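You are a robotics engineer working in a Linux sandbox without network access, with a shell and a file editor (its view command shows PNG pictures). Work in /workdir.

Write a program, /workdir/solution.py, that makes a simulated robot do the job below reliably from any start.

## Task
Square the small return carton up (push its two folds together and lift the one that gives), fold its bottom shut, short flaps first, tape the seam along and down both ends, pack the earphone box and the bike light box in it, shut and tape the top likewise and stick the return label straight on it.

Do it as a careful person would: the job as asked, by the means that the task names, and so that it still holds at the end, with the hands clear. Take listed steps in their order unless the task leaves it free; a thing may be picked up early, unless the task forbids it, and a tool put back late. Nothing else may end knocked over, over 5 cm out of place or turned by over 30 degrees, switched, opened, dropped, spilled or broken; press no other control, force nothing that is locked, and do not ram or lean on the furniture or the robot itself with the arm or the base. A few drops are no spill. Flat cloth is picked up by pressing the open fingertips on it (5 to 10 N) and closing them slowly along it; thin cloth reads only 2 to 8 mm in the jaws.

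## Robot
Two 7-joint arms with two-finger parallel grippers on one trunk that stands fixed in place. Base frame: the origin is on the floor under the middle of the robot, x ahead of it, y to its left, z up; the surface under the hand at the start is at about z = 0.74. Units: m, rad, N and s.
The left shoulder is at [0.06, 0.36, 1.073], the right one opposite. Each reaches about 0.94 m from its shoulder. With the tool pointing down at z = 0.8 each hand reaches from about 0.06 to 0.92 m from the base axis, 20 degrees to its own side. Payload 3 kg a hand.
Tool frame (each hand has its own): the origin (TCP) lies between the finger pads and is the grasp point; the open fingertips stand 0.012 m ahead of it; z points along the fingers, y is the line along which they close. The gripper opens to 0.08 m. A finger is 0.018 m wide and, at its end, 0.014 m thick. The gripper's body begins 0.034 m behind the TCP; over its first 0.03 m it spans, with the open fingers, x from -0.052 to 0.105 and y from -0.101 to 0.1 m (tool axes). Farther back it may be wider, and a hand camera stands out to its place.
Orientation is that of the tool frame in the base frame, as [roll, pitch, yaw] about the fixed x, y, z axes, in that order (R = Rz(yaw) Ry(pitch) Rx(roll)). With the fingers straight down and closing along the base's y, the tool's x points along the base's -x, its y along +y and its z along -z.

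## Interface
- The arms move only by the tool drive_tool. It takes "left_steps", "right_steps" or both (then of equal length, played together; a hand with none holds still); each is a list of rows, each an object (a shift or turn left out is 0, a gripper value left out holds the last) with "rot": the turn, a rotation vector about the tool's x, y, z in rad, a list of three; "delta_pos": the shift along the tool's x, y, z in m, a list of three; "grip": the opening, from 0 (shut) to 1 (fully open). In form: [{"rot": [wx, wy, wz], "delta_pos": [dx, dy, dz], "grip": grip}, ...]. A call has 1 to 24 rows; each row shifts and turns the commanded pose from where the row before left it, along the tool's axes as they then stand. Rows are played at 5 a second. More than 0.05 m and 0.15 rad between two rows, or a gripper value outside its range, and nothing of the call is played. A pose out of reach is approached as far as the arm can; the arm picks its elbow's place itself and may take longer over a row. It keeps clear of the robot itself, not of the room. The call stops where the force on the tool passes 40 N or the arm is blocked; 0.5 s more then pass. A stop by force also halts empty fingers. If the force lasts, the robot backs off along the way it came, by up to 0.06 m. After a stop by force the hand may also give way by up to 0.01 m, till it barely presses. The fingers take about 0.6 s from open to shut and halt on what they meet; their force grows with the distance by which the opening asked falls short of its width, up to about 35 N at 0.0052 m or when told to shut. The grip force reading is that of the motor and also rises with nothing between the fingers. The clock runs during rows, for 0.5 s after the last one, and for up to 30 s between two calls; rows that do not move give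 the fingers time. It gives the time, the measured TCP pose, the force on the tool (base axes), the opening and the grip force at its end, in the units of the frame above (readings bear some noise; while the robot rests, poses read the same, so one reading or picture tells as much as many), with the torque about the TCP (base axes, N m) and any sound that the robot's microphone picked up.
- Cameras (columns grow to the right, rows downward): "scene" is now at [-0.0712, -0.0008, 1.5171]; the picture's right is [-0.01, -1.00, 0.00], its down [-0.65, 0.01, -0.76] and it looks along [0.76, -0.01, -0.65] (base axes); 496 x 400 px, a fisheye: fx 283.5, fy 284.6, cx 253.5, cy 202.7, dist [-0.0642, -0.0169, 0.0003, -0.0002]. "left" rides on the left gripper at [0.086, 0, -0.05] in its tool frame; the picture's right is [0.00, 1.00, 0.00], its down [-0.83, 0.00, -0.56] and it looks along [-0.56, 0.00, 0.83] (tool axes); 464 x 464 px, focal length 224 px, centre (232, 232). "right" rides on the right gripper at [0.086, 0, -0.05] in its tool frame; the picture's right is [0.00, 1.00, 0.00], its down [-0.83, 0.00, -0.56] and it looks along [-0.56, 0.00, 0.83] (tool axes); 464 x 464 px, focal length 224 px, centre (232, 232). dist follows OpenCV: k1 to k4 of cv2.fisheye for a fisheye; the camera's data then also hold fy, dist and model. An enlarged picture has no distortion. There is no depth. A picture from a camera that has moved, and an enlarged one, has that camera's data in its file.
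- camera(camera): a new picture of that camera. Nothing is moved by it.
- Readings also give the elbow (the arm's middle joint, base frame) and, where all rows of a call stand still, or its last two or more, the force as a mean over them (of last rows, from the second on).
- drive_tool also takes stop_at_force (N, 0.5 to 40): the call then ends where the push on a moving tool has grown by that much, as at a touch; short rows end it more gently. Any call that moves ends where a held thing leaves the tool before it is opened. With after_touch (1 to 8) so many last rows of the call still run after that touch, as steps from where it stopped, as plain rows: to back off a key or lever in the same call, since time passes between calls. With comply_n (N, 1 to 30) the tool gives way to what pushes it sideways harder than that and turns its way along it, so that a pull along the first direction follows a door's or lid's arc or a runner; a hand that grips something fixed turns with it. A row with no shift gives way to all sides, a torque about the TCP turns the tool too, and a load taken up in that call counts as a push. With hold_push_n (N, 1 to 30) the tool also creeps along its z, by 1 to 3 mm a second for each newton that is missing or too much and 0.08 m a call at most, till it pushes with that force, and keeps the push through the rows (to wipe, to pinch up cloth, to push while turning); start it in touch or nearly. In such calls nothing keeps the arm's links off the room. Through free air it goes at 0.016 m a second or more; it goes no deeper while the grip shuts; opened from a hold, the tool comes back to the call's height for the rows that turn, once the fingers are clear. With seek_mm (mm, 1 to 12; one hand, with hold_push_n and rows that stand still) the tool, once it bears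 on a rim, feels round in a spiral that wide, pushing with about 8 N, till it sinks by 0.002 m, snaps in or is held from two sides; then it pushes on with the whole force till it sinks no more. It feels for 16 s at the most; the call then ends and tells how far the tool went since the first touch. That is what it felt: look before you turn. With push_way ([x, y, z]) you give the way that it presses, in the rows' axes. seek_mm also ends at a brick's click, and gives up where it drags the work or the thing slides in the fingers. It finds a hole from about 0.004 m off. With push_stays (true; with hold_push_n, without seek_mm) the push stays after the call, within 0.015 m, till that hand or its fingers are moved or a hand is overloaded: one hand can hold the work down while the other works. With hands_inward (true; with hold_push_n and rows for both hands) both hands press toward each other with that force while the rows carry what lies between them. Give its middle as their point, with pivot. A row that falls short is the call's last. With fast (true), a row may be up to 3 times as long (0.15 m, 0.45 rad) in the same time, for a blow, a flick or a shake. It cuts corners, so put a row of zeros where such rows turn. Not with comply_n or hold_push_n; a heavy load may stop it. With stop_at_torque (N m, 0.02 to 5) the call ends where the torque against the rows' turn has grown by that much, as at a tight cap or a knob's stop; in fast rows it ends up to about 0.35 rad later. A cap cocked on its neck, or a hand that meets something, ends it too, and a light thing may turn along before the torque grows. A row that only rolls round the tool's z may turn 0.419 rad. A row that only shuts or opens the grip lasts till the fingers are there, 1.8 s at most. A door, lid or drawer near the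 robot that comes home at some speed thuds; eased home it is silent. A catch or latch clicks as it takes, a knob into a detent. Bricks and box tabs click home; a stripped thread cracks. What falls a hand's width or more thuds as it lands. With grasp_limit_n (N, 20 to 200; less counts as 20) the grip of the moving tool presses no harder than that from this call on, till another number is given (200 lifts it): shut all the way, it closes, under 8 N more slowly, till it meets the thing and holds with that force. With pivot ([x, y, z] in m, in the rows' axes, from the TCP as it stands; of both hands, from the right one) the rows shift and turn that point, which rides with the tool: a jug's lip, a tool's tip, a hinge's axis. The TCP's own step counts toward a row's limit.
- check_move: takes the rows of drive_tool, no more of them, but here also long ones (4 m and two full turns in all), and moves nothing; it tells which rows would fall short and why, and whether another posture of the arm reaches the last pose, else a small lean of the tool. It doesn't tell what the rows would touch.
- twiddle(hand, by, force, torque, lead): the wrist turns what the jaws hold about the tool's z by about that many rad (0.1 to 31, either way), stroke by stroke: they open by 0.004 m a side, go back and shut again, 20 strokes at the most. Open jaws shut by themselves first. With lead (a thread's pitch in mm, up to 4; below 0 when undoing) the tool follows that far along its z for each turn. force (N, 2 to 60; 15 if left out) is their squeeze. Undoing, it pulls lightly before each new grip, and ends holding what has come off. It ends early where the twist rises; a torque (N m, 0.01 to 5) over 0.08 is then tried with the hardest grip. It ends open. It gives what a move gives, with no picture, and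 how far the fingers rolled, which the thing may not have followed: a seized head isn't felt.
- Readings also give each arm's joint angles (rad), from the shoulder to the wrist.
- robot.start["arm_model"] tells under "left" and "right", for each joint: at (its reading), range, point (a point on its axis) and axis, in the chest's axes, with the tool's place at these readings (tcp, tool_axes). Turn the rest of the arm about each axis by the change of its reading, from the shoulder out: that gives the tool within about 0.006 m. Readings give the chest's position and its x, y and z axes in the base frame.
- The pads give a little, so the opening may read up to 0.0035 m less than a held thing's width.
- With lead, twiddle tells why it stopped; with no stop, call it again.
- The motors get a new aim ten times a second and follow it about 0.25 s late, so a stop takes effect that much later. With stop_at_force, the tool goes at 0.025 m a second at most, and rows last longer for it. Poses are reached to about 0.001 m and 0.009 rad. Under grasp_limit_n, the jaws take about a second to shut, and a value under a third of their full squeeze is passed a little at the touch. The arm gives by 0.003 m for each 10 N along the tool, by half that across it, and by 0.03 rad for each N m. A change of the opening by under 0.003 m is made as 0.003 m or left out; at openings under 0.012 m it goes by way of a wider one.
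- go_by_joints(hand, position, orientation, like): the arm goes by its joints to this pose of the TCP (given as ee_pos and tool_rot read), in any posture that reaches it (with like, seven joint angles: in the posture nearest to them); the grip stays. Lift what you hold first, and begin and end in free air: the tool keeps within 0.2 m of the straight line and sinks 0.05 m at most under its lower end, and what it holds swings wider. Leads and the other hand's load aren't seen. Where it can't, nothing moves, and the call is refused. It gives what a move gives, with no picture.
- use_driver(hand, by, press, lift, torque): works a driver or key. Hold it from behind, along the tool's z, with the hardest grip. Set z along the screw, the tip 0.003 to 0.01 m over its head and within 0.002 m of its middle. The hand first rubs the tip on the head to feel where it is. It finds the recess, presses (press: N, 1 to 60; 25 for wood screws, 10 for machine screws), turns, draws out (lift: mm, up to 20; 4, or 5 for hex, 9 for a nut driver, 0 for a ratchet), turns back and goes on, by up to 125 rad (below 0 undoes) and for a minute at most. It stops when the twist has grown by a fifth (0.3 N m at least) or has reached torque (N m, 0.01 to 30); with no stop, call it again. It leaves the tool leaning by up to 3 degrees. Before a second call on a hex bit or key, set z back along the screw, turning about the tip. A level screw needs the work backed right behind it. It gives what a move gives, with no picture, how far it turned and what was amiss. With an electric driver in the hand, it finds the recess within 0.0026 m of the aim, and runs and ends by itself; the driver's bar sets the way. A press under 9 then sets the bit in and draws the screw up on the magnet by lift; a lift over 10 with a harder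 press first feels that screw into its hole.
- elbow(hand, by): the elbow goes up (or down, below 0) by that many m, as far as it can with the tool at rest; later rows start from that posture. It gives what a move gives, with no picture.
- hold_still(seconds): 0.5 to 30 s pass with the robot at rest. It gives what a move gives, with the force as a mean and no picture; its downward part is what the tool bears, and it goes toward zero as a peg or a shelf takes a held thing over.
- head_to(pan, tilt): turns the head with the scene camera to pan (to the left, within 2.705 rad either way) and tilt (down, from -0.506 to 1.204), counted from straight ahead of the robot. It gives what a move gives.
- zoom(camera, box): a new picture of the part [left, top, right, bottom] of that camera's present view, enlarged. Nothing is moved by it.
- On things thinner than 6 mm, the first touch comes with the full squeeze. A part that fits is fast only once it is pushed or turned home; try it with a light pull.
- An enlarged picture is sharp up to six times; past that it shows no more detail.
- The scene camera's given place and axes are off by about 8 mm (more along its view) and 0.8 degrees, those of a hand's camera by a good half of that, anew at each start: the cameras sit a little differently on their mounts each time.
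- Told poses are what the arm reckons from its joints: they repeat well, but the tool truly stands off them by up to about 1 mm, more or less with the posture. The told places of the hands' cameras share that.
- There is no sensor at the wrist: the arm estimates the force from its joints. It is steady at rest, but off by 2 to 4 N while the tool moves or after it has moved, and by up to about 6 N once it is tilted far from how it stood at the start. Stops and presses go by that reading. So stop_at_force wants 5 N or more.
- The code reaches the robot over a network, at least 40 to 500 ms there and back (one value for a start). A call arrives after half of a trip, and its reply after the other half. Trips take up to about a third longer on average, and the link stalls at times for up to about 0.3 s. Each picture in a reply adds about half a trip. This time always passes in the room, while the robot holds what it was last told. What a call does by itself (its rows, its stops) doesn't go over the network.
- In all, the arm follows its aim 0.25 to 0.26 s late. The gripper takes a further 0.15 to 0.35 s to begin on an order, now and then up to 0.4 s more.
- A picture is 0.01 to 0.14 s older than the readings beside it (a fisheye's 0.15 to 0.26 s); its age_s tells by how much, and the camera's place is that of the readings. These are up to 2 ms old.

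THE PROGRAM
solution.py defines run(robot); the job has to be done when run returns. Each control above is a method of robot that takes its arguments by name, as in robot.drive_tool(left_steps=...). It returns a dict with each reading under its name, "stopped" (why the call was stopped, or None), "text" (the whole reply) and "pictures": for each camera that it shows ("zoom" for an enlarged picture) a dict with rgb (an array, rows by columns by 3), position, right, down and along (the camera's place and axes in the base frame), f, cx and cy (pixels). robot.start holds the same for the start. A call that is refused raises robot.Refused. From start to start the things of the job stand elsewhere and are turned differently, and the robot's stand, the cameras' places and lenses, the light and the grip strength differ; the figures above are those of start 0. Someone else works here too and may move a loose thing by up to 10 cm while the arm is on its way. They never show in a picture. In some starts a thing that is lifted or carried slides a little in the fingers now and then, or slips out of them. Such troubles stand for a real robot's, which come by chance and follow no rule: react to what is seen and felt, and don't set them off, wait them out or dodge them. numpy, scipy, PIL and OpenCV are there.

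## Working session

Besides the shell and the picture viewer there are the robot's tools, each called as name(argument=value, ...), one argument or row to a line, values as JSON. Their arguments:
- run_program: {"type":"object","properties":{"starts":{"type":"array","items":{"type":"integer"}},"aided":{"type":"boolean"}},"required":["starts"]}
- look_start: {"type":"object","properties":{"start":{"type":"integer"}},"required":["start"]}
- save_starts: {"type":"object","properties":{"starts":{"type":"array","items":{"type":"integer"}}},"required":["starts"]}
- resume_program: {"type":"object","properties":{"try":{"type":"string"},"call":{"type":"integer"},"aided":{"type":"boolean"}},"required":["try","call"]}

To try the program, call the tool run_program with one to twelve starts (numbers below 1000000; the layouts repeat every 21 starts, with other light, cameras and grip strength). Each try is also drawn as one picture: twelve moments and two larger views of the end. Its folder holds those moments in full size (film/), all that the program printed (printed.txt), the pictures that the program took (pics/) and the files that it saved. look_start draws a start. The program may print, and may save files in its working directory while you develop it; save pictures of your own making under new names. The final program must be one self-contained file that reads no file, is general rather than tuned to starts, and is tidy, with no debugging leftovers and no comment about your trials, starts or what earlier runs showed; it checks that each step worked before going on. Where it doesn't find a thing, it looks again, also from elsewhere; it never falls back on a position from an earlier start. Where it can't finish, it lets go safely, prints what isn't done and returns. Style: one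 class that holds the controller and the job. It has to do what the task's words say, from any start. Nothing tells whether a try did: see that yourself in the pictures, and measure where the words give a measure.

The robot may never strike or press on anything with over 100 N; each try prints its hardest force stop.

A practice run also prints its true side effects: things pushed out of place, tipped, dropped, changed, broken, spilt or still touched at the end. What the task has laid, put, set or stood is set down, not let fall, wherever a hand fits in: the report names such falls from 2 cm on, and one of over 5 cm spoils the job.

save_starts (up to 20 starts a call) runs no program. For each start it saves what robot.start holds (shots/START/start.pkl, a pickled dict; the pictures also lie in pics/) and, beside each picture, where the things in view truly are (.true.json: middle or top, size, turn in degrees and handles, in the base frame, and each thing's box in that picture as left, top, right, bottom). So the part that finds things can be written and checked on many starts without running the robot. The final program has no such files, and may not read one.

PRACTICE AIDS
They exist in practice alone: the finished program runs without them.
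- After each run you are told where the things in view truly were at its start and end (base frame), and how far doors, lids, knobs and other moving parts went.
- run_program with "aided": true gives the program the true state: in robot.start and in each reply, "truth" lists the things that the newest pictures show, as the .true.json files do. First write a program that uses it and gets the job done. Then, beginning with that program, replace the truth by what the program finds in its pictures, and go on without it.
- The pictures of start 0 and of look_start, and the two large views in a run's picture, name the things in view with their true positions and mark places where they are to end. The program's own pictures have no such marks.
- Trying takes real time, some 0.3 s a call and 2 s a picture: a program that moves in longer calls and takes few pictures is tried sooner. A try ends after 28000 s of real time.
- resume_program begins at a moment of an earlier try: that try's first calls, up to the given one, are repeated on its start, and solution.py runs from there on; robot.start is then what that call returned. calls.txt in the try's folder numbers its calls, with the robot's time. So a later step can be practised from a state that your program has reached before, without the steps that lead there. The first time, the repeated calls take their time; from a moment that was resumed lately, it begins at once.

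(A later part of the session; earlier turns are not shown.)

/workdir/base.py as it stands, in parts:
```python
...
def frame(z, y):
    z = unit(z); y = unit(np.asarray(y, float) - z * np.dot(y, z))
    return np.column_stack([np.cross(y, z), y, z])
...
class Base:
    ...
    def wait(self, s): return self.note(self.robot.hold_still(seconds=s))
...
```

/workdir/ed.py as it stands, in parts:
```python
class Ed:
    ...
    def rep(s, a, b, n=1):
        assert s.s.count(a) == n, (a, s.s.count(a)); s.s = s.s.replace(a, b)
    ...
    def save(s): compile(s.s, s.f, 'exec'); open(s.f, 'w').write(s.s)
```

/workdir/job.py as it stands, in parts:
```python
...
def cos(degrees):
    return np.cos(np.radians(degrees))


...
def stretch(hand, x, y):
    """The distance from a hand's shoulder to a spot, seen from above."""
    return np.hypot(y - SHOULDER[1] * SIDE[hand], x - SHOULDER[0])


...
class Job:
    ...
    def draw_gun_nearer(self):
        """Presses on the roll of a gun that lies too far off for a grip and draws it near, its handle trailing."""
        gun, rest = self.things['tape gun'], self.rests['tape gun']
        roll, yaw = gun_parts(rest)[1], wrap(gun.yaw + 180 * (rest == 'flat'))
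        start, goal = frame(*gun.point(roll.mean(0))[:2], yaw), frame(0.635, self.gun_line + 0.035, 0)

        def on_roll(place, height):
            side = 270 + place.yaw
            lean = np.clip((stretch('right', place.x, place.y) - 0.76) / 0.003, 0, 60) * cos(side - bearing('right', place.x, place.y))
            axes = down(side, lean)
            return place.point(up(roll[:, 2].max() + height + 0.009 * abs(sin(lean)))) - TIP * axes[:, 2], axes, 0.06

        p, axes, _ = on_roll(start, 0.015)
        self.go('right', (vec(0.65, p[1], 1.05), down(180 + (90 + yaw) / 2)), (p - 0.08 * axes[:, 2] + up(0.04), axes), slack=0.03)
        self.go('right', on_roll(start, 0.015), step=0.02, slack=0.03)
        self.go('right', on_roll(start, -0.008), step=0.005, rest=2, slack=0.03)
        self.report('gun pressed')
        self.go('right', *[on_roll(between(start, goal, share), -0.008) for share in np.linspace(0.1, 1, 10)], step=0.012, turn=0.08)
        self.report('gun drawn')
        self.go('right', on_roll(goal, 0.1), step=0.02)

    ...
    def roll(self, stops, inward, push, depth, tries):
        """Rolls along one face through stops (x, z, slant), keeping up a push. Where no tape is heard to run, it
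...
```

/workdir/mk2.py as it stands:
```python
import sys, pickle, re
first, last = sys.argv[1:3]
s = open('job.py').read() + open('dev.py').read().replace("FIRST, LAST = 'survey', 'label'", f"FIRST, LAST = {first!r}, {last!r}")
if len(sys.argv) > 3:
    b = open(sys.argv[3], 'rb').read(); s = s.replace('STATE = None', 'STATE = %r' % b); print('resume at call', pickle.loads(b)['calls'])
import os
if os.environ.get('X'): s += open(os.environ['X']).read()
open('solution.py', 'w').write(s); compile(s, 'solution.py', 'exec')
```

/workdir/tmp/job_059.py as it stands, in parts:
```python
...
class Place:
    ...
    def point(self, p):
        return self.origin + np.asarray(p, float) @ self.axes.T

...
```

```bash
cd /workdir && cat dev.py x_drop.py x_slip.py lg.sh ed.py
```

```text
import pickle, traceback, time
from PIL import Image
np.set_printoptions(precision=4, suppress=True, linewidth=200)
FIRST, LAST = 'survey', 'label'
STATE = None
NAMES = ['survey', 'clear', 'square', 'stand', 'fold1', 'tape1', 'turn', 'pack', 'fold2', 'tape2', 'label']


def short_name(t):
    return t['name'].replace('small return carton ', '').replace('small return ', '')


class Spy:
    def __init__(self, robot, dev): self._r, self._d, self.start, self.Refused = robot, dev, robot.start, robot.Refused
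    def __getattr__(self, name):
        f = getattr(self._r, name)
        def call(**kw):
            d = self._d
            try: r = f(**kw)
            except self.Refused as e:
                d.log('   !! refused', name, str(e)[:200]); raise
            d.calls += 1
            for t in r.get('truth') or []: d.truth[short_name(t)] = dict(t, call=d.calls)
            print('###', d.calls, name, {k: (v if not k.endswith('steps') else len(v)) for k, v in kw.items()}, '\n', r['text'][:1500], file=d.text, flush=True)
            if 'right_elbow' in r: d.elbow = min(d.elbow, (r['right_elbow'][1], d.calls))
            for l in r['text'].split('\n'):
                if 'reach' in l or 'stopped' in l or 'thud' in l or 'left the' in l: d.log('   !!', d.calls, l[:260])
            return r
        return call


class Dev(Job):
    def __init__(self, robot):
        self.calls, self.truth, self.elbow, self.out = 0, {}, (0, 0), open('log.txt', 'w'); self.text = open('text.txt', 'w')
        self.kept = []
        super().__init__(Spy(robot, self))
        for t in robot.start.get('truth') or []: self.truth[short_name(t)] = dict(t, call=0)
    def log(self, *a): print(*a, file=self.out, flush=True)
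    def fresh(self, back): return {k: t for k, t in self.truth.items() if t['call'] > self.calls - back}
    def picture(self, hand):
        p = super().picture(hand)
        self.kept.append(dict({k: v for k, v in vars(p).items() if k != 'rgb'}, call=self.calls, hand=hand, carton=(self.carton.x, self.carton.y, self.carton.yaw), stance=self.stance, flaps=self.flaps, truth=self.fresh(1)))
        Image.fromarray(p.rgb.astype(np.uint8)).save(f'k{self.calls:04d}.png')
        pickle.dump(self.kept, open('kept.pkl', 'wb'))
        return p
    def attempt(self, action, *args):
        self.log(f"  > {action.__name__} {args if args and not hasattr(args[0], 'yaw') else ''} #{self.calls}")
        def wrapped(*a):
            try: action(*a)
            except self.mishaps as m:
                self.log('   !! MISHAP', m, [f.name for f in traceback.extract_tb(m.__traceback__)][1:]); raise
        return super().attempt(wrapped, *args)
    def true_carton(self, T):
        c = self.carton; rows = []; yaws = []
        for k, t in T.items():
            if k.endswith('flap'):
                p = c.local(np.array(t['pivot']))[:2]
                N = [vec(0, .075), vec(0, -.075)] if k.split()[0] in ('front', 'back') else [vec(.11, 0), vec(-.11, 0)]
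                n = min(N, key=lambda n: np.linalg.norm(n - p)); rows.append((n, p))
                yaws.append((k.split()[0] in ('front', 'back'), wrap(np.degrees(np.arctan2(t['axis'][1], t['axis'][0])) - c.yaw, 90)))
        if not rows: return ''
        th = np.mean([y for l, y in yaws if l] or [y for l, y in yaws]); R = rz(th)[:2, :2]
        return f"d{(np.mean([p - R @ n for n, p in rows], 0) * 1000).round(1)} {th:.1f}"
    def report(self, what):
        s = f"[{self.now['clock']:.0f} #{self.calls}] {what}:"
        word = what.split()[0]
        if word == 'see':
            kind = ' '.join(what.split()[1:-3]); name = {'tape gun': 'red tape gun', 'label': 'return label'}.get(kind, kind)
            if kind in self.things:
                e = self.things[kind]; s += f" ({e.x:.3f} {e.y:.3f} {e.yaw:.1f})"; t = self.fresh(1).get(name)
                if t: s += f" d{((vec(*t['centre'][:2]) - e.origin[:2]) * 1000).round(1)} {wrap(t['yaw'] - e.yaw, 90):.1f} tilt {t.get('tilt')} z {t['centre'][2]}"
        elif word == 'found':
            T = self.fresh(2); c = self.carton
            s += f" ({c.x:.3f} {c.y:.3f} {c.yaw:.1f}) | " + ' '.join(f"{k[0]}{k.split()[1][0]}={t['now']:g}" for k, t in sorted(T.items()) if 'now' in t and abs(t['now']) > 2.5 and k not in ('back wall', 'right wall'))
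            if self.stance in ('bottom up', 'upright'): s += ' | ' + self.true_carton(T)
            elif 'back wall' in T: t = T['back wall']; s += f" | back wall {t['centre']} {np.degrees(np.arctan2(-t['axis'][1], -t['axis'][0])):.1f}"
            if self.stance == 'upright': s += ' ' + str([(np.round(c.local(np.array(T[k]['centre'])), 3).tolist(), T[k]['yaw'], T[k]['tilt']) for k in BOXES if k in T and abs(T[k]['centre'][1] - c.y) < .15])
        elif word in ('match', 'pads', 'mounts', 'taped', 'packed') or what.startswith('gun slide'):
            pass
        elif what.startswith('label seen'):
            t = self.fresh(2).get('return label')
            if t: s += f" true {(self.label_place().local(np.array(t['centre'])) * 1000).round(1)} {wrap(t['yaw'] - self.carton.yaw, 90):.1f} tilt {t['tilt']} {t.get('foot_top_z')}"
        else:
            A = self.carton.axes
            for h in HANDS:
                if not self.is_parked(h): s += f" {h[0]} e{(self.lag(h) @ A * 1000).round(1)} F{(self.force(h) @ A).round(0)} w{self.opening(h) * 1000:.1f}"
            if 'gripped' in what: s += f" grip {self.now['right_finger_force']} {self.now['left_finger_force']}"
            if word == 'label' and what != 'label pressed':
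                self.snap(what.replace(' ', '_'), 'scene', [170, 120, 370, 280]); t = self.fresh(1).get('return label')
                if t: s += f" true {(self.label_place().local(np.array(t['centre'])) * 1000).round(1)} {wrap(t['yaw'] - self.carton.yaw, 90):.1f} tilt {t['tilt']} {t.get('foot_top_z')}"
        self.log(s)
    def snap(self, name, cam='right', box=None):
        r = self.robot.zoom(camera=cam, box=box) if box else self.robot.camera(camera=cam)
        p = list(r['pictures'].values())[0]
        Image.fromarray(np.asarray(p['rgb'], np.uint8)).save(f'v{self.calls:04d}_{name}.png')
    def end_views(self):
        self.park(*HANDS)
        for hand in HANDS:
            for side, slant, dist in ((self.carton.yaw + 180 - 35 * SIDE[hand], 55, .33), (self.carton.yaw + 50 * SIDE[hand], 50, .3)):
                cam = self.carton.point(up(self.rim - 0.03)) + dist * rz(side) @ vec(sin(slant), 0, cos(slant))
                A = down(side, 32 - slant)
                try:
                    self.go(hand, (self.aim[hand][0] * vec(1, 1, 0) + up(1.12),), (cam - A @ CAMERA, A), rest=2, slack=1.0); self.snap('end', hand)
                except self.mishaps as m: self.log('end view', m)
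            self.park(hand)
    def run(self):
        f = lambda p: p and (float(p.x), float(p.y), float(p.yaw), float(p.origin[2]))
        plain = ('stance', 'flaps', 'front_is_left', 'gun_line', 'packed', 'taped', 'calls')
        if FIRST != 'survey':
            st = pickle.loads(STATE)
            for k in plain: setattr(self, k, st.get(k, 1))
            self.carton, self.gun_home = frame(*st['carton']), st['gun_home'] and frame(*st['gun_home'])
            self.things = {n: frame(*v) for n, v in st['things'].items()}
            self.aim = {h: (np.array(p), np.array(R)) for h, (p, R) in st['aim'].items()}
            self.mounts = {h: (np.array(p), np.array(R)) for h, (p, R) in st['mounts'].items()}
            self.wait(0.5)
        for n, (_, step) in list(zip(NAMES, self.steps()))[NAMES.index(FIRST):NAMES.index(LAST) + 1]:
            self.log('=====', n, 'call', self.calls, 'clock', self.now['clock']); self.elbow = (0, 0)
            try: step()
            except Exception as e:
                self.log(traceback.format_exc()[-900:]); print('FAILED in', n, repr(e)[:200]); self.report('failed'); self.let_go(); return
            self.wait(0.5)
            self.log('elbow', self.elbow)
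            st = dict({k: getattr(self, k) for k in plain}, carton=f(self.carton), gun_home=f(self.gun_home), things={k: f(v) for k, v in self.things.items()},
                      aim={h: (p.tolist(), R.tolist()) for h, (p, R) in self.aim.items()}, mounts={h: (p.tolist(), R.tolist()) for h, (p, R) in self.mounts.items()})
            pickle.dump(st, open(f'after_{n}.pkl', 'wb'))
        if LAST == 'label': self.end_views()
        self.log('END', self.now['clock'], time.process_time()); print('DONE up to', LAST)


def run(robot):
    Dev(robot).run()


def run(robot):
    d = Dev(robot); d.survey(); d.clear_work_area(); d.square_up(); d.stand_bottom_up(); d.give_gun_room()
    rng = np.random.default_rng(int(abs(d.gun_home.x) * 1e6))
    for n in range(7):
        if n in (0, 1):
            d.log('DROP by sliding'); d.attempt(d.slide_gun, frame(0.8, d.gun_home.y + 0.03, (-100, 200)[n] + rng.uniform(-15, 15)))
        else:
            if not d.attempt(d.take_gun):
                if not d.tidy_gun(): return
                continue
            k = rng.integers(4)
            if k == 1: d.go('right', d.carrying(HALF_L + 0.06, -0.17, -TAIL), step=0.03)
            if k >= 2: d.go('right', d.carrying(*[(0.0, -0.175, 0.01), (0.1, -0.19, -0.05)][k - 2]), step=0.03)
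            d.log('DROP', k)
            d.grip('right', 0.05); d.wait(1); d.carried = None
            d.let_go()
        ok = d.attempt(d.search, 'tape gun'); g = d.things['tape gun']
        if not ok: d.picture('right')
        d.log('   LANDED', d.calls, int(ok), round(g.x, 3), round(g.y - d.gun_home.y, 3), round(g.yaw), d.fresh(3).get('red tape gun'))
        if not ok or not d.tidy_gun(): d.log('STUCK'); return
        d.find_carton(); d.bring_to_work_place()


def run(robot):
    d = Dev(robot); st = pickle.loads(STATE)
    for k in ('stance', 'flaps', 'front_is_left', 'gun_line', 'packed', 'taped'): setattr(d, k, st[k])
    d.carton = frame(*st['carton']); d.gun_home = frame(*st['gun_home']); d.flaps = SHUT
    d.things = {n: frame(*v) for n, v in st['things'].items()}; d.things['tape gun'] = d.gun_home; d.rests['tape gun'] = 'flat'
    d.mounts = {h: (np.array(p), np.array(R)) for h, (p, R) in st['mounts'].items()}
    rep = d.report
    def report(what):
        if what.startswith('gun ') and 'slide' not in what:
            d.snap(what.replace(' ', '_'), 'scene', [230, 100, 430, 280]); t = d.fresh(1).get('red tape gun'); rep(what)
            d.log('      truth', t and (t['centre'], t['yaw'], t['tilt'], t['handles']), 'tcp', d.position('right'))
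        else: rep(what)
    d.report = report
    if d.opening('right') > 0.015 and d.opening('right') < 0.03:
        d.carried = SimpleNamespace(hand='right', set_down=d.lay_gun_down)
        d.attempt(d.leave_carton)
    else: d.let_go()
    d.find_carton()
    d.log('TIDY', d.tidy_gun()); d.log('elbow', d.elbow)
#!/bin/bash
# lg.sh RUN_DIR FROM_STEP
sed -n "/= $2/,\$p" runs/$1/log.txt | grep -v "^  File\|^    [a-z~]\|^     \|not listed\|^Traceback\|^$" | sed -E 's/ +/ /g; s/\[ /[/g; s/ \]/]/g; s/\. / /g; s/\.\]/]/g; s/array//g' | cut -c1-${3:-200}
class Ed:
    def __init__(s, f='/workdir/job.py'): s.f = f; s.s = open(f).read()
    def rep(s, a, b, n=1):
        assert s.s.count(a) == n, (a, s.s.count(a)); s.s = s.s.replace(a, b)
    def cut(s, a, b, new):
        assert s.s.count(a) == 1, (a, s.s.count(a)); i = s.s.index(a); j = s.s.index(b, i); s.s = s.s[:i] + new + s.s[j:]
    def save(s): compile(s.s, s.f, 'exec'); open(s.f, 'w').write(s.s)
```

```bash
cd /workdir && cat runs/071_start3/log.txt | cut -c1-260 | head -40; ls runs/071_start3 | head -40; cat kin.py | head -60; cat tmp/lint.py
```

```text
  > park ('left', 'right') #6
  > view_carton (130,) #7
[582 #10] match 0.90 1.6 ('bottom up', (90, 90, 90, 90)):
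[582 #10] found carton: (0.655 -0.004 -16.0) | bb=90.1 fb=90.2 lb=89.9 lw=88.1 rb=89.9 | d[-0.8 -1.9] -0.3
  > search ('tape gun',) #10
[587 #14] see tape gun 1.03 0.29 back: (0.987 -0.128 90.6)
  > draw_gun_nearer  #14
   !! 17 right hand out of reach, approached as far as the arm can: row 5 (row 5: the arm is stretched; short by 0.003 m and 0.0 rad)
   !! 18 right hand out of reach, approached as far as the arm can: row 3 (row 3: the arm is stretched; short by 0.006 m and 0.0 rad)
   !! MISHAP the right hand cannot reach its aim ['draw_gun_nearer', 'go', 'move']
  > search ('tape gun',) #24
[614 #26] see tape gun 1.00 0.22 back: (0.993 -0.126 89.2)
  > draw_gun_nearer  #26
   !! 29 right hand out of reach, approached as far as the arm can: row 5 (row 5: the arm is stretched; short by 0.009 m and 0.0 rad)
   !! 30 right hand out of reach, approached as far as the arm can: row 2 (row 2: the arm is stretched; short by 0.006 m and 0.0 rad)
   !! MISHAP the right hand cannot reach its aim ['draw_gun_nearer', 'go', 'move']
  > search ('tape gun',) #33
[636 #35] see tape gun 1.02 0.28 back: (0.998 -0.124 88.6)
  > draw_gun_nearer  #35
   !! 38 right hand out of reach, approached as far as the arm can: row 5 (row 5: the arm is stretched; short by 0.016 m and 0.0 rad)
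   !! MISHAP the right hand cannot reach its aim ['draw_gun_nearer', 'go', 'move']
  > search ('tape gun',) #41
[656 #43] see tape gun 1.02 0.16 back: (1.001 -0.122 89.0)
  > draw_gun_nearer  #43
   !! 46 right hand out of reach, approached as far as the arm can: row 5 (row 5: the arm is stretched; short by 0.018 m and 0.0 rad)
   !! MISHAP the right hand cannot reach its aim ['draw_gun_nearer', 'go', 'move']
  > search ('tape gun',) #49
[676 #51] see tape gun 1.00 0.20 back: (1.004 -0.121 89.1)
  > draw_gun_nearer  #51
   !! 54 right hand out of reach, approached as far as the arm can: row 4 (row 4: the arm is stretched; short by 0.006 m and 0.0 rad)
   !! MISHAP the right hand cannot reach its aim ['draw_gun_nearer', 'go', 'move']
  > search ('tape gun',) #57
[695 #59] see tape gun 0.99 0.18 back: (1.006 -0.118 90.0)
  > draw_gun_nearer  #59
   !! 62 right hand out of reach, approached as far as the arm can: row 4 (row 4: the arm is stretched; short by 0.008 m and 0.0 rad)
   !! MISHAP the right hand cannot reach its aim ['draw_gun_nearer', 'go', 'move']
  > search ('tape gun',) #65
[716 #67] see tape gun 0.99 0.15 back: (1.009 -0.117 90.6)
  > draw_gun_nearer  #67
   !! 70 right hand out of reach, approached as far as the arm can: row 4 (row 4: the arm is stretched; short by 0.015 m and 0.0 rad)
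calls.txt
film.png
k0009.png
k0010.png
k0014.png
k0026.png
k0035.png
k0043.png
k0051.png
k0059.png
k0067.png
k0075.png
kept.pkl
log.txt
printed.txt
solution.py
text.txt
import numpy as np, pickle
from scipy.spatial.transform import Rotation as Rot
from scipy.optimize import least_squares
from base import *
S=pickle.load(open('/workdir/shots/0/start.pkl','rb'))
M={h:{k:np.array(v,float) for k,v in S['arm_model'][h].items()} for h in HANDS}
CH=V(0,0,1.073)
def rod(a,t):
    K=np.array([[0,-a[2],a[1]],[a[2],0,-a[0]],[-a[1],a[0],0]]); return np.eye(3)+np.sin(t)*K+(1-np.cos(t))*K@K
def fk(h,q,full=False):
    m=M[h]; R=np.eye(3); t=np.zeros(3); pts=[]; ax=[]
    for i in range(7):
        a=m['axis'][i]/np.linalg.norm(m['axis'][i]); p=m['point'][i]
        pts.append(R@p+t+CH); ax.append(R@a)
        Ri=rod(a,q[i]-m['at'][i]); t=t+R@(p-Ri@p); R=R@Ri
    p=R@m['tcp']+t+CH; Rt=R@m['tool_axes'].T
    return (p,Rt,np.array(pts),np.array(ax)) if full else (p,Rt)
def ik(h,p,R,q0,it=150,center=0.02):
    lo,hi=M[h]['range'][:,0],M[h]['range'][:,1]; q=np.array(q0,float)
    for k in range(it):
        pc,Rc,pts,ax=fk(h,q,True)
        e=np.r_[p-pc,0.3*Rot.from_matrix(R@Rc.T).as_rotvec()]
        if np.linalg.norm(e)<2e-4 and k>5: break
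        J=np.vstack([np.cross(ax,pc-pts).T,0.3*ax.T])
        Jp=J.T@np.linalg.inv(J@J.T+1e-4*np.eye(6))
        g=-(np.clip(0.35-(hi-q),0,None)-np.clip(0.35-(q-lo),0,None))
        dq=Jp@e+(np.eye(7)-Jp@J)@g*0.5
        dq*=min(1,0.25/max(1e-9,abs(dq).max()))
        q=np.clip(q+dq,lo,hi)
    pc,Rc=fk(h,q); err=np.linalg.norm(np.r_[p-pc,0.3*Rot.from_matrix(R@Rc.T).as_rotvec()])
    return q,err,min((hi-q).min(),(q-lo).min())
HOME={'left':V(0.04,-0.46,0,2.6,0,1.0,0.03),'right':V(0.13,-0.29,0,2.44,0,1.0,0.13)}
def reach(h,p,R,q0=None,n=8):
    q=HOME[h] if q0 is None else q0
    p0,R0=fk(h,q); rv=Rot.from_matrix(R0.T@R).as_rotvec()
    for s in np.linspace(0,1,n+1)[1:]:
        q,err,mg=ik(h,p0+(np.array(p)-p0)*s,R0@Rot.from_rotvec(rv*s).as_matrix(),q,it=40 if s<1 else 200)
    return q,err,mg
if __name__=='__main__':
    print(fk('right',[0.1,0.77,0,1.25,0.01,1.28,0.1],True)[:3])
    print(fk('right',[0,0,0,0,0,0,0],True))
    print(fk('left',[0,0,0,0,0,0,0],True))
# crude undefined-name / attribute check
import ast, builtins, sys, symtable
src=open('/workdir/job.py').read(); t=ast.parse(src)
top=symtable.symtable(src,'j','exec'); G={s.get_name() for s in top.get_symbols()}|set(dir(builtins))
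def walk(st):
    for s in st.get_symbols():
        if s.is_global() and s.get_name() not in G: print('undefined',s.get_name(),st.get_name())
    for c in st.get_children(): walk(c)
walk(top)
cls=[n for n in t.body if isinstance(n,ast.ClassDef)][0]
A={n.name for n in cls.body if isinstance(n,ast.FunctionDef)}|{n.attr for n in ast.walk(cls) if isinstance(n,ast.Attribute) and isinstance(n.ctx,ast.Store)}
U={n.attr for n in ast.walk(cls) if isinstance(n,ast.Attribute) and isinstance(n.value,ast.Name) and n.value.id=='self' and isinstance(n.ctx,ast.Load)}
print('missing attrs',U-A,'unused',A-U)
L={n.id for n in ast.walk(t) if isinstance(n,ast.Name) and isinstance(n.ctx,ast.Load)}
print('unused globals',{s.get_name() for s in top.get_symbols()}-L)
print('long lines',[i+1 for i,l in enumerate(src.splitlines()) if len(l)>135 and 'report' not in l])
```

```bash
cd /workdir && for s in 14 17; do echo == $s; grep -n "MISHAP\|!!\|label seen\|END\|FAILED" runs/068_start$s/log.txt | cut -c1-220; done; grep -h "label seen" runs/068_start*/log.txt runs/065_start*/log.txt | cut -c1-160
```

```text
== 14
78:   !! 195 right hand out of reach, approached as far as the arm can: row 1
79:   !! 197 right hand out of reach, approached as far as the arm can: row 1
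80:   !! 199 right hand out of reach, approached as far as the arm can: row 1
82:   !! 201 right hand out of reach, approached as far as the arm can: row 1
112:   !! 270 right hand out of reach, approached as far as the arm can: row 1
113:   !! 272 right hand out of reach, approached as far as the arm can: row 1
114:   !! 274 right hand out of reach, approached as far as the arm can: row 1
116:   !! 276 right hand out of reach, approached as far as the arm can: row 1
142:   !! 332 stopped in row 1 (left hand): the held thing left the tool; the commanded pose is now the measured one
143:   !! MISHAP stopped in row 1 (left hand): the held thing left the tool; the commanded pose is now the measured one ['put_box_in', 'take_box', 'shift', 'go', 'move']
195:   !! 468 right hand out of reach, approached as far as the arm can: row 1
196:   !! 470 right hand out of reach, approached as far as the arm can: row 1
197:   !! 472 right hand out of reach, approached as far as the arm can: row 1
199:   !! 474 right hand out of reach, approached as far as the arm can: row 1
232:   !! 554 right hand out of reach, approached as far as the arm can: row 1
233:   !! 556 right hand out of reach, approached as far as the arm can: row 1
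234:   !! 558 right hand out of reach, approached as far as the arm can: row 1
236:   !! 560 right hand out of reach, approached as far as the arm can: row 1
262:[1512 #620] label seen [-6.4  0.1] 0.1 0.95: true [-3.6 -2.5 -3. ] 0.1 tilt 0 [0.84, 0.841]
270:[1544 #637] label seen [-6.3  0.5] 0.1 0.89: true [-3.2 -2.1 -3. ] 0.1 tilt 0 [0.84, 0.84]
272:END 1580.3 46.413955321
== 17
22:   !! MISHAP the earphone box is not in the hand ['move_box', 'take_box']
79:   !! 189 right hand out of reach, approached as far as the arm can: row 1
80:   !! 191 right hand out of reach, approached as far as the arm can: row 1
81:   !! 193 right hand out of reach, approached as far as the arm can: row 1
83:   !! 195 right hand out of reach, approached as far as the arm can: row 1
109:   !! 254 right hand out of reach, approached as far as the arm can: row 1
110:   !! 256 right hand out of reach, approached as far as the arm can: row 1
111:   !! 258 right hand out of reach, approached as far as the arm can: row 1
113:   !! 260 right hand out of reach, approached as far as the arm can: row 1
181:   !! 426 right hand out of reach, approached as far as the arm can: row 1
182:   !! 428 right hand out of reach, approached as far as the arm can: row 1
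183:   !! 430 right hand out of reach, approached as far as the arm can: row 1
185:   !! 432 right hand out of reach, approached as far as the arm can: row 1
209:   !! 491 right hand out of reach, approached as far as the arm can: row 1
210:   !! 493 right hand out of reach, approached as far as the arm can: row 1
211:   !! 495 right hand out of reach, approached as far as the arm can: row 1
213:   !! 497 right hand out of reach, approached as far as the arm can: row 1
235:[1202 #545] label seen [-3.   1.6] 0.4 1.00: true [-3.1 -2.1 -3. ] -0.2 tilt 0 [0.84, 0.841]
243:[1232 #562] label seen [-3.1  1.6] 0.5 0.99: true [-3.2 -2.9 -3. ] -0.0 tilt 0 [0.84, 0.841]
245:   !! 569 left hand out of reach, approached as far as the arm can: row 16 (row 16: the arm is stretched; short by 0.007 m and 0.035 rad)
246:END 1262.0 43.459580472
[1299 #538] label seen [-4.1 -0.7] 0.5 1.00: true [-2.5 -2.5 -3. ] 0.4 tilt 0 [0.84, 0.841]
[1332 #555] label seen [-4.3 -0.7] 0.5 1.00: true [-3.2 -2.7 -3. ] 0.5 tilt 0 [0.84, 0.841]
[1110 #457] label seen [-4.   2.6] 0.6 1.00: true [-2.3 -0.1 -3. ] 0.1 tilt 0 [0.84, 0.84]
[1142 #474] label seen [-4.   2.6] 0.6 1.00: true [-2.6  0.  -3. ] 0.0 tilt 0 [0.84, 0.84]
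[1512 #620] label seen [-6.4  0.1] 0.1 0.95: true [-3.6 -2.5 -3. ] 0.1 tilt 0 [0.84, 0.841]
[1544 #637] label seen [-6.3  0.5] 0.1 0.89: true [-3.2 -2.1 -3. ] 0.1 tilt 0 [0.84, 0.84]
[905 #434] label seen [-4.5  0. ] 0.0 1.00: true [-2.  -1.1 -3. ] -0.8 tilt 0 [0.84, 0.84]
[932 #451] label seen [-4.7  0.1] 0.2 1.00: true [-2.4 -0.9 -3. ] -0.7 tilt 0 [0.84, 0.84]
[1289 #530] label seen [-3.  -0.2] 0.5 1.00: true [-1.8 -1.8 -3. ] 0.1 tilt 0 [0.84, 0.841]
[1322 #547] label seen [-3.1 -0.4] 0.4 1.00: true [-1.8 -2.2 -3. ] 0.2 tilt 0 [0.84, 0.841]
[1202 #545] label seen [-3.   1.6] 0.4 1.00: true [-3.1 -2.1 -3. ] -0.2 tilt 0 [0.84, 0.841]
[1232 #562] label seen [-3.1  1.6] 0.5 0.99: true [-3.2 -2.9 -3. ] -0.0 tilt 0 [0.84, 0.841]
[1202 #572] label seen [-3.7  1.9] 0.1 1.00: true [-3.   0.3 -3. ] -0.1 tilt 0 [0.84, 0.841]
[1229 #589] label seen [-3.7  2. ] 0.4 0.98: true [-2.1 -0.6 -3. ] 0.0 tilt 0 [0.84, 0.841]
[904 #413] label seen [-4.9  1.6] 0.3 1.00: true [-3.  -1.9 -3. ] 0.0 tilt 0 [0.84, 0.84]
[932 #430] label seen [-4.9  2. ] 0.5 1.00: true [-3.  -2.5 -3. ] 0.2 tilt 0 [0.84, 0.84]
[1134 #519] label seen [4.8 9.7] 0.4 0.19: true [ 291.4 -462.4  -28. ] 37.7 tilt 0 [0.814, 0.816]
[1192 #555] label seen [7.2 9. ] 0.1 0.20: true [ 289.5 -463.7  -28. ] 37.6 tilt 0 [0.814, 0.816]
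[1262 #589] label seen [-2.6  2.5] 0.7 0.92: true [-1.2 -1.5 -3. ] 0.5 tilt 0 [0.84, 0.841]
[1290 #606] label seen [-2.2  2.3] 0.6 0.99: true [-1.1 -1.3 -3. ] 0.5 tilt 0 [0.84, 0.841]
[1060 #494] label seen [-4.2  1. ] 0.9 0.94: true [-1.5 -0.5 -3. ] 0.1 tilt 0 [0.84, 0.84]
[1090 #511] label seen [-4.2  1.1] 0.8 0.95: true [-1.4 -0.3 -3. ] 0.1 tilt 0 [0.84, 0.84]
[1364 #546] label seen [-2.5  8.7] 0.5 0.17: true [ 142.4 -532.5  -28. ] 21.9 tilt 0 [0.814, 0.816]
[1433 #582] label seen [0.1 8.9] 0.4 0.15: true [ 142.3 -532.5  -28. ] 21.9 tilt 0 [0.814, 0.816]
[1501 #618] label seen [1.2 9. ] 0.3 0.18: true [ 141.5 -532.3  -28. ] 21.8 tilt 0 [0.814, 0.816]
[1314 #562] label seen [-4.6  0.9] 1.3 0.90: true [-2.9 -2.1 -3. ] 1.2 tilt 0 [0.84, 0.84]
[1345 #579] label seen [-4.4  0.9] 1.3 0.92: true [-2.8 -2.1 -3. ] 1.2 tilt 0 [0.84, 0.84]
[941 #419] label seen [-3.9  1. ] 0.5 0.92: true [-2.3 -1.3 -3. ] 0.5 tilt 0 [0.84, 0.84]
[972 #436] label seen [-4.1  1. ] 0.6 0.92: true [-2.3 -1.  -3. ] 0.6 tilt 0 [0.84, 0.84]
[962 #427] label seen [-3.6 -0.3] 0.2 1.00: true [-2.9 -3.  -1. ] -0.2 tilt 0 [0.84, 0.844]
[993 #444] label seen [-4.5 -0.3] -0.1 1.00: true [-2.  -2.8 -3. ] -0.3 tilt 0 [0.84, 0.84]
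[1176 #530] label seen [-4.3  1.2] 0.5 0.92: true [-1.7 -0.9 -3. ] -0.2 tilt 0 [0.84, 0.841]
[1204 #547] label seen [-3.7  1.4] 0.2 0.92: true [-1.8 -1.4 -3. ] -0.3 tilt 0 [0.84, 0.84]
[881 #417] label seen [-4.3  0. ] -0.2 1.00: true [-2.9 -1.4 -3. ] -1.0 tilt 0 [0.84, 0.84]
[909 #434] label seen [-4.7  0.3] 0.1 1.00: true [-2.8 -0.7 -3. ] -0.6 tilt 0 [0.84, 0.84]
```

```bash
cd /workdir && cat > tmp/e1.py <<'EOF'
import sys; sys.path.insert(0,'/workdir')
from ed import Ed
e=Ed()
e.rep("""        start, goal = frame(*gun.point(roll.mean(0))[:2], yaw), frame(0.635, self.gun_line + 0.035, 0)
""","""        x, y, _ = gun.point(roll.mean(0))
        start = frame(x - np.clip(stretch('right', x, y) - 0.89, 0, 0.028), y, yaw)
        goal = frame(0.635, self.gun_line + 0.035, 0)
""")
e.rep("- 0.76) / 0.003, 0, 60) * cos(side","- 0.76) / 0.0026, 0, 68) * cos(side")
e.save()
d=Ed('/workdir/dev.py')
d.rep("            self.wait(0.5)\n        for n,","            self.rests['tape gun'] = 'flat'\n            self.wait(0.5)\n        for n,")
d.save()
EOF
python3 tmp/e1.py && X=x_slip.py python3 mk2.py tape1 tape1 runs/065_start3/after_tape1.pkl
```

```text
resume at call 296
```

resume_program(
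  try="065_start3",
  call=267,
  aided=true,
)

```text
start 3: the program ran to its end; ended at 770 s after 96 calls; force stops 0; side effects: none; picture: runs/072_start3/film.png
truly, at the start (base frame, m): earphone box middle [0.612, 0.407, 0.757], turned 27.0 degrees; small return carton inside top [0.653, 0.105, 0.818], turned -90.0 degrees; bike light box middle [0.892, 0.083, 0.76], turned -93.0 degrees; return label middle [0.738, -0.425, 0.815], turned -90.0 degrees; red tape gun middle [0.719, -0.262, 0.769], turned 0.0 degrees; small return carton back bottom flap middle [0.609, -0.045, 0.751], turned to 0.0 degrees (shut 90.0, open 0.0); small return carton back wall middle [0.695, -0.045, 0.751], turned to 178.0 degrees (shut 90.0, open 0.0); small return carton left bottom flap middle [0.613, 0.14, 0.748], turned to 0.0 degrees (shut 90.0, open 0.0); small return carton back top flap middle [0.781, -0.045, 0.751], turned to 0.0 degrees (shut 90.0, open 0.0); small return carton front bottom flap middle [0.609, 0.105, 0.742], turned to 0.0 degrees (shut 90.0, open 0.0); label feeder middle [0.771, -0.425, 0.777], turned -90.0 degrees; small return carton left wall middle [0.695, 0.14, 0.748], turned to 2.0 degrees (shut 90.0, open 0.0); small return carton left top flap middle [0.777, 0.14, 0.748], turned to 0.0 degrees (shut 90.0, open 0.0); small return carton front top flap middle [0.781, 0.105, 0.742], turned to 0.0 degrees (shut 90.0, open 0.0)
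truly, at the end (base frame, m): small return carton middle [0.674, 0.112, 0.864], turned 175.0 degrees; earphone box middle [0.63, 0.445, 0.757], turned 0.0 degrees; small return carton inside top [0.667, 0.035, 0.906], turned 175.0 degrees; bike light box middle [0.759, 0.446, 0.76], turned 0.0 degrees; return label middle [0.738, -0.425, 0.815], turned -90.0 degrees; small return carton right bottom flap middle [0.591, 0.042, 0.908], turned to 89.9 degrees (shut 90.0, open 0.0); small return carton front bottom flap middle [0.671, 0.074, 0.912], turned to 90.2 degrees (shut 90.0, open 0.0); small return carton right wall middle [0.553, 0.046, 0.864], turned to 88.1 degrees (shut 90.0, open 0.0); small return carton back bottom flap middle [0.659, -0.003, 0.912], turned to 90.1 degrees (shut 90.0, open 0.0); small return carton back wall middle [0.655, -0.041, 0.864], turned to 91.9 degrees (shut 90.0, open 0.0)
truly, parts that move: small return carton back bottom flap turns from 90 (shut) to 0 (open) degrees: 0 at the start, -2.2 to 90.3 on the way, 90.1 at the end; small return carton back wall turns from 90 (shut) to 0 (open) degrees: 178 at the start, 45 to 178 on the way, 91.9 at the end; small return carton left bottom flap turns from 90 (shut) to 0 (open) degrees: 0 at the start, -0.1 to 122 on the way, 89.9 at the end; small return carton back top flap turns from 90 (shut) to 0 (open) degrees: 0 at the start, -0.3 to 1.2 on the way, 0.5 at the end; small return carton front bottom flap turns from 90 (shut) to 0 (open) degrees: 0 at the start, -0.4 to 90.2 on the way, 90.2 at the end; small return carton left wall turns from 90 (shut) to 0 (open) degrees: 2 at the start, 2 to 135 on the way, 88.1 at the end; small return carton left top flap turns from 90 (shut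) to 0 (open) degrees: 0 at the start, 0 to 0 on the way, -0 at the end; small return carton front top flap turns from 90 (shut) to 0 (open) degrees: 0 at the start, 0 to 3.4 on the way, 1.5 at the end
Mishap: the right hand cannot reach its aim
Mishap: the right hand cannot reach its aim
Mishap: the right hand cannot reach its aim
The tape gun is not back in its place.
```

```bash
cd /workdir && cat runs/072_start3/log.txt | cut -c1-260 | head -70; ls runs/072_start3
```

```text
  > park ('left', 'right') #6
  > view_carton (130,) #7
[583 #10] match 0.90 1.5 ('bottom up', (90, 90, 90, 90)):
[583 #10] found carton: (0.654 -0.004 -15.9) | bb=90.1 fb=90.2 lb=89.9 lw=88.1 rb=89.9 | d[-0.6 -2.1] -0.3
  > search ('tape gun',) #10
[587 #14] see tape gun 1.03 0.23 back: (0.988 -0.129 91.0)
  > draw_gun_nearer  #14
[600 #19] gun pressed: l e[-0.1 -0.1 -0.3] F[-1.  1.  0.] w80.0 r e[0.3 1.6 2.7] F[-0. -2.  6.] w59.7
      truth ([0.988, -0.137, 0.769], -88.0, 180, [[1.002, -0.043, 0.769]]) tcp [ 0.941  -0.1674  0.8061]
[608 #22] gun drawn: l e[ 0.1 -0.3 -0.4] F[-1.  0.  1.] w80.0 r e[ 0.9  0.  -0.8] F[1. 1. 0.] w59.7
      truth None tcp [ 0.6359 -0.199   0.8005]
  > search ('tape gun',) #23
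[616 #27] see tape gun 1.02 0.16 back: (0.996 -0.123 89.0)
  > draw_gun_nearer  #27
   !! 31 right hand out of reach, approached as far as the arm can: row 4 (row 4: the arm is stretched; short by 0.005 m and 0.0 rad)
[628 #32] gun pressed: l e[-0.1 -0.  -0.4] F[-1.  0.  0.] w80.0 r e[0. 0. 0.] F[-0. -2.  2.] w59.7
      truth ([0.996, -0.13, 0.767], -90.0, 176, [[1.013, -0.037, 0.761]]) tcp [ 0.9453 -0.1613  0.8129]
[638 #35] gun drawn: l e[ 0.1 -0.1 -0.4] F[-1. -0.  0.] w80.0 r e[ 0.3  0.  -1.4] F[1. 1. 1.] w59.7
      truth None tcp [ 0.6353 -0.1988  0.7999]
  > search ('tape gun',) #36
[646 #40] see tape gun 0.98 0.21 back: (1.002 -0.121 88.6)
  > draw_gun_nearer  #40
   !! 43 right hand out of reach, approached as far as the arm can: row 6 (row 6: the arm is stretched; short by 0.007 m and 0.0 rad)
   !! 44 right hand out of reach, approached as far as the arm can: row 3 (row 3: the arm is stretched; short by 0.006 m and 0.0 rad)
[656 #45] gun pressed: l e[ 0.  -0.3 -0.1] F[-1.  1.  1.] w80.0 r e[0. 0. 0.] F[ 1. -3.  1.] w59.7
      truth ([1.001, -0.128, 0.767], -89.0, 175, [[1.016, -0.035, 0.761]]) tcp [ 0.9469 -0.1613  0.8214]
[664 #48] gun drawn: l e[ 0.1 -0.2 -0.1] F[-0.  1.  1.] w80.0 r e[ 0.4  0.4 -0. ] F[ 2. -0.  0.] w59.7
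      truth None tcp [ 0.6355 -0.1985  0.8013]
  > search ('tape gun',) #49
[672 #53] see tape gun 0.97 0.15 back: (1.004 -0.118 88.7)
  > draw_gun_nearer  #53
   !! 56 right hand out of reach, approached as far as the arm can: row 6 (row 6: the arm is stretched; short by 0.011 m and 0.0 rad)
   !! 57 right hand out of reach, approached as far as the arm can: row 3 (row 3: the arm is stretched; short by 0.006 m and 0.0 rad)
[685 #58] gun pressed: l e[ 0.1 -0.1 -0.1] F[-1.  3.  1.] w80.0 r e[0. 0. 0.] F[ 1. -2.  2.] w59.7
      truth ([1.005, -0.126, 0.767], -88.0, 174, [[1.02, -0.032, 0.761]]) tcp [ 0.947  -0.1571  0.8259]
[693 #61] gun drawn: l e[ 0.2 -0.1 -0.1] F[-0.  1.  0.] w80.0 r e[ 0.3 -0.8 -1.1] F[0. 1. 0.] w59.7
      truth None tcp [ 0.6351 -0.1996  0.8002]
  > search ('tape gun',) #62
[701 #66] see tape gun 0.98 0.18 back: (1.009 -0.116 89.8)
  > draw_gun_nearer  #66
   !! 69 right hand out of reach, approached as far as the arm can: row 6 (row 6: the arm is stretched; short by 0.016 m and 0.0 rad)
   !! 70 right hand out of reach, approached as far as the arm can: row 2 (row 2: the arm is stretched; short by 0.007 m and 0.0 rad)
   !! MISHAP the right hand cannot reach its aim ['draw_gun_nearer', 'go', 'move']
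  > search ('tape gun',) #76
[728 #78] see tape gun 0.95 0.16 back: (1.011 -0.114 91.0)
  > draw_gun_nearer  #78
   !! 81 right hand out of reach, approached as far as the arm can: row 5 (row 5: the arm is stretched; short by 0.005 m and 0.0 rad)
   !! 82 right hand out of reach, approached as far as the arm can: row 2 (row 2: the arm is stretched; short by 0.004 m and 0.0 rad)
   !! MISHAP the right hand cannot reach its aim ['draw_gun_nearer', 'go', 'move']
  > search ('tape gun',) #85
[749 #87] see tape gun 0.93 0.16 back: (1.011 -0.112 89.9)
  > draw_gun_nearer  #87
   !! 90 right hand out of reach, approached as far as the arm can: row 5 (row 5: the arm is stretched; short by 0.006 m and 0.0 rad)
   !! 91 right hand out of reach, approached as far as the arm can: row 3 (row 3: the arm is stretched; short by 0.006 m and 0.0 rad)
   !! MISHAP the right hand cannot reach its aim ['draw_gun_nearer', 'go', 'move']
  > search ('tape gun',) #94
[770 #96] see tape gun 0.95 0.15 back: (1.011 -0.111 90.8)
TIDY False
elbow (-0.4131, 5)
calls.txt
film
film.png
k0009.png
k0010.png
k0014.png
k0027.png
k0040.png
k0053.png
k0066.png
k0078.png
k0087.png
k0096.png
kept.pkl
log.txt
pics
printed.txt
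solution.py
text.txt
v0019_gun_pressed.png
v0022_gun_drawn.png
v0032_gun_pressed.png
v0035_gun_drawn.png
v0045_gun_pressed.png
v0048_gun_drawn.png
v0058_gun_pressed.png
v0061_gun_drawn.png
```

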